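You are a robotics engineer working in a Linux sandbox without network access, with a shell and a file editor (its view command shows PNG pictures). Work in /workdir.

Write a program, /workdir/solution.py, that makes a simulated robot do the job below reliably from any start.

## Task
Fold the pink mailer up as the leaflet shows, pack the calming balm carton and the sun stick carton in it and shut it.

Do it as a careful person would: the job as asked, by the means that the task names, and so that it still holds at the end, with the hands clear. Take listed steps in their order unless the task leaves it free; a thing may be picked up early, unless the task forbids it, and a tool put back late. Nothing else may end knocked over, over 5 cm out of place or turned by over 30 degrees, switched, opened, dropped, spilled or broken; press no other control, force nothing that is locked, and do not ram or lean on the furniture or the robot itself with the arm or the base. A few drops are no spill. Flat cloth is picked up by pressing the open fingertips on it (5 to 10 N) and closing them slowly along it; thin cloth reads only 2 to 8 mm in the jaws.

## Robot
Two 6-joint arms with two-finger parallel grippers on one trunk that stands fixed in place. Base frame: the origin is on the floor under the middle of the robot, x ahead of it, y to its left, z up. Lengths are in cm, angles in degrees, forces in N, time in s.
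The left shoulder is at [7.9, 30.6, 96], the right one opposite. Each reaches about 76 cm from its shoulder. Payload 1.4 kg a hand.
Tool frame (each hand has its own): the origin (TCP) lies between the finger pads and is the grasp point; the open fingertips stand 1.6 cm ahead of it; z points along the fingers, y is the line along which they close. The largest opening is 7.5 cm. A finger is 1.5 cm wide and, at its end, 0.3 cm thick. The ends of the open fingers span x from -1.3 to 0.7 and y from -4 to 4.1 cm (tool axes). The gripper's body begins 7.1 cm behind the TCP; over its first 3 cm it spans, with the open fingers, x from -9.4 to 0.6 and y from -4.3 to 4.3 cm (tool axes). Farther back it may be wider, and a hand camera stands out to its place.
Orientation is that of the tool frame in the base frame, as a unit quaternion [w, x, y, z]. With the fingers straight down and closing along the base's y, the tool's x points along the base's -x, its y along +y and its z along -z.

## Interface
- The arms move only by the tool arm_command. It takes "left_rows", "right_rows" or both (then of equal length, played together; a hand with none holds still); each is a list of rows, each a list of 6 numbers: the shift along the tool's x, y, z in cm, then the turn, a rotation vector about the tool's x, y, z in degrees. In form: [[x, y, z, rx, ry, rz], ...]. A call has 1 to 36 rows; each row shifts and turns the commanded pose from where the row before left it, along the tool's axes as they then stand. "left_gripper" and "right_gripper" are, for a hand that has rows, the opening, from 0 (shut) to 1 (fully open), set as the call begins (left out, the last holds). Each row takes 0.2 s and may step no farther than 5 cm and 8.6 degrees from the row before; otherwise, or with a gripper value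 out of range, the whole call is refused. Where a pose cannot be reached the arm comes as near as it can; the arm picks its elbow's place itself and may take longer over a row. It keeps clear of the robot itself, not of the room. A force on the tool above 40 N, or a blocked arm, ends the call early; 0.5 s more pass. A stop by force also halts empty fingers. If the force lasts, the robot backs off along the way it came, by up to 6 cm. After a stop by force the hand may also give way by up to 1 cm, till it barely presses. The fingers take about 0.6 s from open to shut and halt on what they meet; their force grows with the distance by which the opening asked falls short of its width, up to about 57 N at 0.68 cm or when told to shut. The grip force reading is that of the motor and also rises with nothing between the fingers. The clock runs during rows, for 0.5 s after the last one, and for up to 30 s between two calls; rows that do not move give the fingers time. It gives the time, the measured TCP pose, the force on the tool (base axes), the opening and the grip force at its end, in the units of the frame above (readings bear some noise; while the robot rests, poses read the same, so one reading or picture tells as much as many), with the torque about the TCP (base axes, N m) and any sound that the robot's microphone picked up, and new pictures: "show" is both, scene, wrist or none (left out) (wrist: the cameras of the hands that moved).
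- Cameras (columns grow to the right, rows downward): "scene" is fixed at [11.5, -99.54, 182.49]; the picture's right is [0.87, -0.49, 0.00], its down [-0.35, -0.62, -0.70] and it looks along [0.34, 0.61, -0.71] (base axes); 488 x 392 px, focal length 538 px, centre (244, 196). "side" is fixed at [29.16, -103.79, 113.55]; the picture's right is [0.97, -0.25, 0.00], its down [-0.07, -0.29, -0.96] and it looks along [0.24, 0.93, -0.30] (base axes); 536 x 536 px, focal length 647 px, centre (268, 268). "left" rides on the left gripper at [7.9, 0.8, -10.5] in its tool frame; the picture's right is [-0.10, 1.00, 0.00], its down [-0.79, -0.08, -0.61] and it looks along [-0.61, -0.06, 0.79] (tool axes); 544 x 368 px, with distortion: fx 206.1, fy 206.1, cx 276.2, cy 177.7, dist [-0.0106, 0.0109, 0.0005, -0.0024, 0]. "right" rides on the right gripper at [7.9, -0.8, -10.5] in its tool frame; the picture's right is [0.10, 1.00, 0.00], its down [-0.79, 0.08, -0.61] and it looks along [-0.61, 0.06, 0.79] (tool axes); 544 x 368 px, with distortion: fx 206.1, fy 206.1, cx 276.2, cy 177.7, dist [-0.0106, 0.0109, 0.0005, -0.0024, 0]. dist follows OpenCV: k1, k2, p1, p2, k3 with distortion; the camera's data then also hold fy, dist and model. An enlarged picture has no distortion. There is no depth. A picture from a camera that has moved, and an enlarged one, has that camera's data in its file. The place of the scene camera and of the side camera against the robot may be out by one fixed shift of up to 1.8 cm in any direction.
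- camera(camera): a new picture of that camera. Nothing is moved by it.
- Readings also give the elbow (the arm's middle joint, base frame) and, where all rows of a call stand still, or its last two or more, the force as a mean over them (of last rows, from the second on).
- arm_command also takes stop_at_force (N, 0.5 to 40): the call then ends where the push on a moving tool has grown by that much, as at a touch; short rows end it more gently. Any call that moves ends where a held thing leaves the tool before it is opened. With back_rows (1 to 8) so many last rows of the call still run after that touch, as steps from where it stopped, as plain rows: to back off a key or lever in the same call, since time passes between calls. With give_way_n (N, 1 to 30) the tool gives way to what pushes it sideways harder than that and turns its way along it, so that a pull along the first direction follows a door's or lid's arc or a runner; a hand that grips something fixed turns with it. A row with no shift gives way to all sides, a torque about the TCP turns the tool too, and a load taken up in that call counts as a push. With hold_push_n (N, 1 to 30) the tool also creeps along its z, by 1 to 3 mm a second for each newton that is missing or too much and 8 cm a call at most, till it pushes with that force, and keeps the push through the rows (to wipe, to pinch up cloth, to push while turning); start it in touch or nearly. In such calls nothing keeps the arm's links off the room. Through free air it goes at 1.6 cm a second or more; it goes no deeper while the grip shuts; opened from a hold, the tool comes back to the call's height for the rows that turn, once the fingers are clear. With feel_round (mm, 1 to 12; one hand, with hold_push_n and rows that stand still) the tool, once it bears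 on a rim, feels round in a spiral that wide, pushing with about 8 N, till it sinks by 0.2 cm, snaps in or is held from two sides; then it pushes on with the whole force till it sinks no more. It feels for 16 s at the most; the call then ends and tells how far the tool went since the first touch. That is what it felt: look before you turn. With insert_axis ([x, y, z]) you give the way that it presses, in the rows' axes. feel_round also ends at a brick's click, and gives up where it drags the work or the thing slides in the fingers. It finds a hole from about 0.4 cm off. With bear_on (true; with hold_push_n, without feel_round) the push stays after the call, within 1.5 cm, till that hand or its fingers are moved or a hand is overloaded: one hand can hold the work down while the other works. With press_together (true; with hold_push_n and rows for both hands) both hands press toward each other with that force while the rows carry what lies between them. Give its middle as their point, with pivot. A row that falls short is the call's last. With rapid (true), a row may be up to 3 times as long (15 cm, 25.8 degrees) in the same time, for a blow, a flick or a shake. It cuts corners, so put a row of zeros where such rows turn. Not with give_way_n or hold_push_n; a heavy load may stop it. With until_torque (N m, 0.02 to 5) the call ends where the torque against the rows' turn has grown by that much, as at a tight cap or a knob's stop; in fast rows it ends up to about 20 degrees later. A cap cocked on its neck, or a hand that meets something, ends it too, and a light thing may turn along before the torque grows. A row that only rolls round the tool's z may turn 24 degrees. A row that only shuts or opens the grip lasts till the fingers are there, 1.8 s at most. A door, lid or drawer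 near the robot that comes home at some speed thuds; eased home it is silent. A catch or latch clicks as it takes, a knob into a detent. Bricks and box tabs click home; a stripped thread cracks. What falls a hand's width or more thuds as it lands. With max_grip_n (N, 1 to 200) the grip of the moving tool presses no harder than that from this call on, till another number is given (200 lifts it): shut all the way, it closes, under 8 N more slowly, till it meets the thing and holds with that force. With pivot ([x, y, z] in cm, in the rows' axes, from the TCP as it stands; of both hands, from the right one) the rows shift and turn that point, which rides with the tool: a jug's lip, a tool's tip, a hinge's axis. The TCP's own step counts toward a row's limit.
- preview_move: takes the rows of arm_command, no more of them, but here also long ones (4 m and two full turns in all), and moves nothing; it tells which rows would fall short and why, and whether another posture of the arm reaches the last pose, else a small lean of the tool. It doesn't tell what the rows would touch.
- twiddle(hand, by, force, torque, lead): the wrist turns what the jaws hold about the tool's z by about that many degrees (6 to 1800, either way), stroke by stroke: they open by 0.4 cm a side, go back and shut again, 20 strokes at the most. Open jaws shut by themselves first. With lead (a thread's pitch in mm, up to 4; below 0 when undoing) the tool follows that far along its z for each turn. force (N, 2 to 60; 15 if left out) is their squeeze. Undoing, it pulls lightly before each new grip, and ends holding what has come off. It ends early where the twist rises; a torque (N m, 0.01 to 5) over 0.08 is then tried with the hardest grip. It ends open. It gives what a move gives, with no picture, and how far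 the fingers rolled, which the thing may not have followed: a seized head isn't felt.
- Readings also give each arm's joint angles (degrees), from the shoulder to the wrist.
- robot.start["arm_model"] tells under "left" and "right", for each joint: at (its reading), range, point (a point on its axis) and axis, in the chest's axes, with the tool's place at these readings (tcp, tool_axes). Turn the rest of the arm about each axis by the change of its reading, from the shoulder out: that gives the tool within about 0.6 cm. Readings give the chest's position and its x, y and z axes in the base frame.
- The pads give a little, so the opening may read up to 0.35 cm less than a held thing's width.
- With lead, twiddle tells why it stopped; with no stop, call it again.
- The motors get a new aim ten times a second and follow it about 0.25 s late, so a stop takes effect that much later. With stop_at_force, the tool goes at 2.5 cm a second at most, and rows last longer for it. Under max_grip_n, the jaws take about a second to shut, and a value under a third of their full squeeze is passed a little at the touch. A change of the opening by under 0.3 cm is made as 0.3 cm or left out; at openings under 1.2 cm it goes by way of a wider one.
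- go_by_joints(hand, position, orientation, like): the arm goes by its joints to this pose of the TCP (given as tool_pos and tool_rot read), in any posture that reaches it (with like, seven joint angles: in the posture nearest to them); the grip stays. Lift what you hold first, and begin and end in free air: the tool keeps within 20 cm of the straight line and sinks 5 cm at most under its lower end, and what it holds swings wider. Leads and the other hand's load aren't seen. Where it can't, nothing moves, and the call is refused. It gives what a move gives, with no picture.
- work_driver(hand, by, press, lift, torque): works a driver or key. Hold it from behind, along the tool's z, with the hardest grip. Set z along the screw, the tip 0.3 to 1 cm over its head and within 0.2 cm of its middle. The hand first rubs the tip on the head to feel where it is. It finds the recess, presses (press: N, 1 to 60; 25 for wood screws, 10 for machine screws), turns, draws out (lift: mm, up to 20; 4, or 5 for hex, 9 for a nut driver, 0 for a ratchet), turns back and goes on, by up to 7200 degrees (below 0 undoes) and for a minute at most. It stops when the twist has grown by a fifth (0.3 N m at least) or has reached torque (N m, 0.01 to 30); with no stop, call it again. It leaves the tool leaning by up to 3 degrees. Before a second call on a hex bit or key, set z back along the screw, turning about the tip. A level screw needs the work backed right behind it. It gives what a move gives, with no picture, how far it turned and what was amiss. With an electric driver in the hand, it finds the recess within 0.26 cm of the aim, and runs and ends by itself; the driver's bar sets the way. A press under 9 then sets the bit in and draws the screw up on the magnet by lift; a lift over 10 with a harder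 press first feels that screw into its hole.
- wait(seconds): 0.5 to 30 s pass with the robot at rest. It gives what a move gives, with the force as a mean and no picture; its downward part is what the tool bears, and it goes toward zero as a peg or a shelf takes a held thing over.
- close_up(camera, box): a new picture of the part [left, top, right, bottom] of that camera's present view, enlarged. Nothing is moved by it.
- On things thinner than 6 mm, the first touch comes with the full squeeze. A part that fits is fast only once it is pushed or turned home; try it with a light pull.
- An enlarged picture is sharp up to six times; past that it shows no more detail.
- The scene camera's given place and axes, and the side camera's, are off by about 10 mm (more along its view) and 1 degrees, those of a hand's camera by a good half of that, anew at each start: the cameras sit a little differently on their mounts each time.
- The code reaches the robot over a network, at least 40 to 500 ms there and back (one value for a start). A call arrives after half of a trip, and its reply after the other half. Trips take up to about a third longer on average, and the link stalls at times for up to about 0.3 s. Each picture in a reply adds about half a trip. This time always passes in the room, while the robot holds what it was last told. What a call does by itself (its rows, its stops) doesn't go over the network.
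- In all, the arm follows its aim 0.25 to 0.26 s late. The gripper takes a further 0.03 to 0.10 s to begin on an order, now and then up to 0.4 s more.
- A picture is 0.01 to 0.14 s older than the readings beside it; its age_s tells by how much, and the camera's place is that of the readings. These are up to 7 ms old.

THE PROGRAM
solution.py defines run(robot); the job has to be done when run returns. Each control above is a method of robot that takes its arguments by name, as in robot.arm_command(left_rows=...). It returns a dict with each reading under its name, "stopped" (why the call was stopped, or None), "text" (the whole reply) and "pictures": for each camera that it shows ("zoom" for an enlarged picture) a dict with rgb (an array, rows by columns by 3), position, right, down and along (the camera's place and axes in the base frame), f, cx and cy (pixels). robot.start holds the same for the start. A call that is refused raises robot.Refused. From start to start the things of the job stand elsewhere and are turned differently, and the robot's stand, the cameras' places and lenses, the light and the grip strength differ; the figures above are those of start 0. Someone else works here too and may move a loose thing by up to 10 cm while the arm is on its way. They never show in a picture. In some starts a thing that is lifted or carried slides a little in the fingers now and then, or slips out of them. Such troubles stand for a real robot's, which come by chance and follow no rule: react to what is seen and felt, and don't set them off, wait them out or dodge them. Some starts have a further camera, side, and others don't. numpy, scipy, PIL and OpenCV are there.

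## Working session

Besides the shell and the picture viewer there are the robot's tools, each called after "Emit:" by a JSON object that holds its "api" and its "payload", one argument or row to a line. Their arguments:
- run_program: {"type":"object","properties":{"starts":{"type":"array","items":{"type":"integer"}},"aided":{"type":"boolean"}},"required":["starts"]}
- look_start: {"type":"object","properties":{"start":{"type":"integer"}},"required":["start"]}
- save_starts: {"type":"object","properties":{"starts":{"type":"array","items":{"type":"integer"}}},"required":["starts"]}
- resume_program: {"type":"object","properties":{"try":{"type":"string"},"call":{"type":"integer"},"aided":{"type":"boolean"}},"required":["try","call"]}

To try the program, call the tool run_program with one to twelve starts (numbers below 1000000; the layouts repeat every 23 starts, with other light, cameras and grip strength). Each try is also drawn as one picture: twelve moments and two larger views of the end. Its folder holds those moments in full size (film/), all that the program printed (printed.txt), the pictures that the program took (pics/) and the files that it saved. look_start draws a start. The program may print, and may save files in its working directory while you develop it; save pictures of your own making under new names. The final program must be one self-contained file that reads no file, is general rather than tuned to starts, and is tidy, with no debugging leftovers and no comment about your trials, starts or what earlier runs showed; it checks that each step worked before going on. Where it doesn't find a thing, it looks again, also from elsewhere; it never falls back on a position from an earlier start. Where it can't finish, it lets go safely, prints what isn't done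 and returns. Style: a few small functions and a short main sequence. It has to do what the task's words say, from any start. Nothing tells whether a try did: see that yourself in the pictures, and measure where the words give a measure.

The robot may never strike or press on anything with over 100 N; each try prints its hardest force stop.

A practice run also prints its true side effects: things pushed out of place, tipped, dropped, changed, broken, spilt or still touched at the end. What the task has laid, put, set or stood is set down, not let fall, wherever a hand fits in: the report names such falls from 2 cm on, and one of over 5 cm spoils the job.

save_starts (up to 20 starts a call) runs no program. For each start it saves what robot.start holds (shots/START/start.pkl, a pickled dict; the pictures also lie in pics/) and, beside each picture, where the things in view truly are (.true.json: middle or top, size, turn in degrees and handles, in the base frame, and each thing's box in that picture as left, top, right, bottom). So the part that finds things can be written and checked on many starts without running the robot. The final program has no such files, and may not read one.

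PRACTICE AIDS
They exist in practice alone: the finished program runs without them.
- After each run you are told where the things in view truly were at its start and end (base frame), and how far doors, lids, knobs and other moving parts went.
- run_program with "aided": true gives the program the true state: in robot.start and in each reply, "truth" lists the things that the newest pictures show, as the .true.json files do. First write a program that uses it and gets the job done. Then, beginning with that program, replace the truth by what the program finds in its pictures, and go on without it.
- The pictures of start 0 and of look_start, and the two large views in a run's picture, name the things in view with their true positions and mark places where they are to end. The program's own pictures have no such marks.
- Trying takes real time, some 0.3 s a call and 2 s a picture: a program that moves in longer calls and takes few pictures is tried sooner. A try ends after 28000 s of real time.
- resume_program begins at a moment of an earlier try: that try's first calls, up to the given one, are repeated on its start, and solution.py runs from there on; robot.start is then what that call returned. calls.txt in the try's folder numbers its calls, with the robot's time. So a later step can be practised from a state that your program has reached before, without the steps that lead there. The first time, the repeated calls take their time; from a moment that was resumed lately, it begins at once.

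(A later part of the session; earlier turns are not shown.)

Emit:
{"api": "resume_program", "payload": {
  "try": "068_start4",
  "call": 167,
  "aided": true
}}

```text
start 4: the program ran to its end; ended at 526 s after 196 calls; force stops 0; side effects: none; picture: runs/071_start4/film.png
truly, at the start (base frame, cm): pink mailer middle [45.9, 9.2, 74.1], turned -5.0 degrees; calming balm carton middle [32.3, 39.5, 74.9], turned -28.0 degrees; pink mailer inside top [45.9, 9.6, 74.3], turned -5.0 degrees; sun stick carton middle [54.7, -21.1, 74.9], turned -112.0 degrees; pink mailer left back ear middle [35.8, 18.8, 74.1], turned to 0.0 degrees (shut 90.0, open 0.0); pink mailer left lid wing middle [37.6, 27.5, 74.1], turned to 0.0 degrees (shut 90.0, open 0.0); pink mailer left outer wall middle [34.0, 10.3, 74.1], turned to -0.0 degrees (shut 90.0, open 0.0); pink mailer left wall top middle [30.5, 10.6, 74.1], turned to 0.0 degrees (shut 90.0, open 0.0); pink mailer left inner wall middle [27.1, 11.0, 74.1], turned to 0.0 degrees (shut 90.0, open 0.0); pink mailer back wall middle [46.7, 17.9, 74.1], turned to -0.0 degrees (shut 90.0, open 0.0); pink mailer lid middle [47.6, 26.5, 74.1], turned to -0.0 degrees (shut 90.0, open 0.0); pink mailer left front ear middle [34.1, 1.6, 74.1], turned to -0.0 degrees (shut 90.0, open 0.0); pink mailer tuck flap middle [48.4, 34.8, 74.1], turned to -0.0 degrees (shut 90.0, open 0.0); pink mailer front wall middle [45.1, 0.4, 74.1], turned to 0.0 degrees (shut 90.0, open 0.0); pink mailer right back ear middle [57.7, 16.7, 74.1], turned to 0.0 degrees (shut 90.0, open 0.0); pink mailer right lid wing middle [57.6, 25.6, 74.1], turned to 0.0 degrees (shut 90.0, open 0.0)
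truly, at the end (base frame, cm): pink mailer middle [46.4, 4.0, 74.1], turned -86.0 degrees; calming balm carton middle [44.1, 47.1, 74.9], turned -90.0 degrees; pink mailer inside top [46.8, 4.0, 74.3], turned -86.0 degrees; sun stick carton middle [44.5, -46.6, 74.9], turned -96.0 degrees; pink mailer left front ear middle [38.6, 14.5, 76.8], turned to 0.0 degrees (shut 90.0, open 0.0); pink mailer left inner wall middle [45.2, 22.9, 74.2], turned to -0.0 degrees (shut 90.0, open 0.0); pink mailer left wall top middle [45.4, 19.4, 74.2], turned to -0.0 degrees (shut 90.0, open 0.0); pink mailer left outer wall middle [45.6, 16.0, 74.2], turned to 0.0 degrees (shut 90.0, open 0.0); pink mailer right wall top middle [47.3, -9.7, 78.6], turned to 24.4 degrees (shut 90.0, open 0.0); pink mailer right inner wall middle [47.2, -7.6, 81.0], turned to 71.7 degrees (shut 90.0, open 0.0); pink mailer right front ear middle [42.0, -5.8, 77.9], turned to 67.3 degrees (shut 90.0, open 0.0); pink mailer left back ear middle [52.8, 15.4, 76.8], turned to -9.0 degrees (shut 90.0, open 0.0); pink mailer front wall middle [39.3, 3.5, 76.9], turned to 61.8 degrees (shut 90.0, open 0.0); pink mailer right outer wall middle [47.2, -7.2, 76.2], turned to 40.7 degrees (shut 90.0, open 0.0); pink mailer left lid wing middle [57.7, 14.8, 83.7], turned to -1.5 degrees (shut 90.0, open 0.0); pink mailer right back ear middle [51.6, -5.0, 77.8], turned to 70.3 degrees (shut 90.0, open 0.0)
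truly, parts that move: pink mailer left back ear turns from 90 (shut) to 0 (open) degrees: 0 at the start, -72.7 to 5.1 on the way, -9 at the end; pink mailer left lid wing turns from 90 (shut) to 0 (open) degrees: 0 at the start, -1.8 to 0.1 on the way, -1.5 at the end; pink mailer left outer wall turns from 90 (shut) to 0 (open) degrees: -0 at the start, -0 to 1 on the way, 0 at the end; pink mailer left wall top turns from 90 (shut) to 0 (open) degrees: 0 at the start, 0 to 0 on the way, -0 at the end; pink mailer left inner wall turns from 90 (shut) to 0 (open) degrees: 0 at the start, 0 to 0 on the way, -0 at the end; pink mailer back wall turns from 90 (shut) to 0 (open) degrees: -0 at the start, -0 to 159.7 on the way, 68.9 at the end; pink mailer lid turns from 90 (shut) to 0 (open) degrees: -0 at the start, -58.2 to 7.6 on the way, -26.1 at the end; pink mailer left front ear turns from 90 (shut) to 0 (open) degrees: -0 at the start, -0 to -0 on the way, 0 at the end
3
244 pressed r [8.2 3.8 1.9] 0.85 F [ 4 -4 23] # M41.7,1.6 y-82 t1 
252 changed r [7.9 4.  2. ] 0.84 F [2 1 4] # M41.9,1.7 y-83 t2 B=91
   press 6 19
257 pressed r [8.1 3.6 2. ] 0.85 F [ 3 -5 19] 
265 changed r [8.  4.1 2. ] 0.85 F [0 0 3] # M41.6,1.9 y-82 t2 
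   press 8 24
269 pressed r [7.9 3.9 2.1] 0.85 F [ 2 -3 24] # M41.7,1.9 y-82 t1 
   choose [40.2 45.9]
277 choose r q0.64 d0.3,2 lBE~-38 B~79 F~90 rBE~71 # M41.6,1.9 y-84 t0 F=63 rFE=86 rBE=81 rO=51 rW=36 rI=72
close_side: the side wall is not locked
  FAILED [('close_side', 1100)]
280  t=410 F=63 L=-26 rFE=86 rBE=81 rO=51 rW=36 rI=72 
290 find_mailer r q0.72 d2.3,1 lBE~-38 B~79 F~90 rBE~71 # lBE=-9
== hold.1+ 290 t420
292 hold l q0.41 d0.7,0 lBE~-38 F~87 rBE~71 # B=82
298 held l [ 2.8 -5.6  5.3]  F [ 3 -2 12] # M41.4,-0.3 y-88 t0 F=89 B=78 rBE=76
== fold_ears.1+ 298 t435
300 see_side r q0.81 d0.7,2 lBE~-38 rFE~72 
   gauge B 78(78) L -24(-25) rBE 83(76) rFE 72(86)
== raise_side.1+ 300 t437
== roll_side.1+ 301 t442
  !! 309 roll_side stopped in row 2 (right hand): the held thing left the tool; the commanded pose is now the measured  []
  !! 311 roll_side stopped in row 1 (right hand): the held thing left the tool; the commanded pose is now the measured  []
  !! 313 roll_side stopped in row 1 (right hand): the held thing left the tool; the commanded pose is now the measured  []
317 t8 r [ 7.6 -1.3  2.2] want [ 5.6 -1.   2.7] lead [-2.9 -0.4 -0.8] F [ 6  0 11] # M41.4,0.0 y-87 t1 F=90 B=72 rFE=88 rBE=79 rO=63 rW=25 rI=59
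== latch_side.1+ 317 t459
321 pinched r [9.3 2.8 4.2] 4.3 F [ 3 -2 13] # M45.1,0.8 y-85 t19 F=92 rBE=75 rO=54 rW=36 rI=50
324 pinched r [9.2 2.7 4.2] 4.3 F [ 2 -2 13] 
327 pinched r [9.2 2.9 4.2] 4.3 F [ 4 -2 12] 
close_side: the wall is not in the hand
  FAILED [('close_side', 1097), ('latch_side', 1075), ('change_hold', 979), ('grip_wall', 924)]
335  t=485 F=63 B=63 L=-26 rFE=72 lBE=-9 rBE=70 rO=35 rW=31 rI=72 # M45.4,2.8 y-87 t9 F=
  !! 339 go_home  ['left (row 1: joint 6 at its end (1 is at the shoulder); short by 2.1 cm and 4.0 degrees)']
== hold.1++ 352 t510
354 hold l q0.05 d1.5,0 lBE~-38 B~78 F~100 rBE~83 rO~52 rW~44 # M46.4,4.0 y-86 t0 B=69 rFE=67 rO=41 rW=24
close_side: the mailer is not to be seen
  FAILED [('close_side', 1091), ('hold', 964), ('look', 542)]
357  t=516 F=62 B=69 rFE=67 lBE=-9 rO=41 rW=24 rI=72 
Not done: folding the right side, folding the left side, packing the calming balm, packing the sun stick, folding the tuck flap, folding the wings, shutting the lid
```

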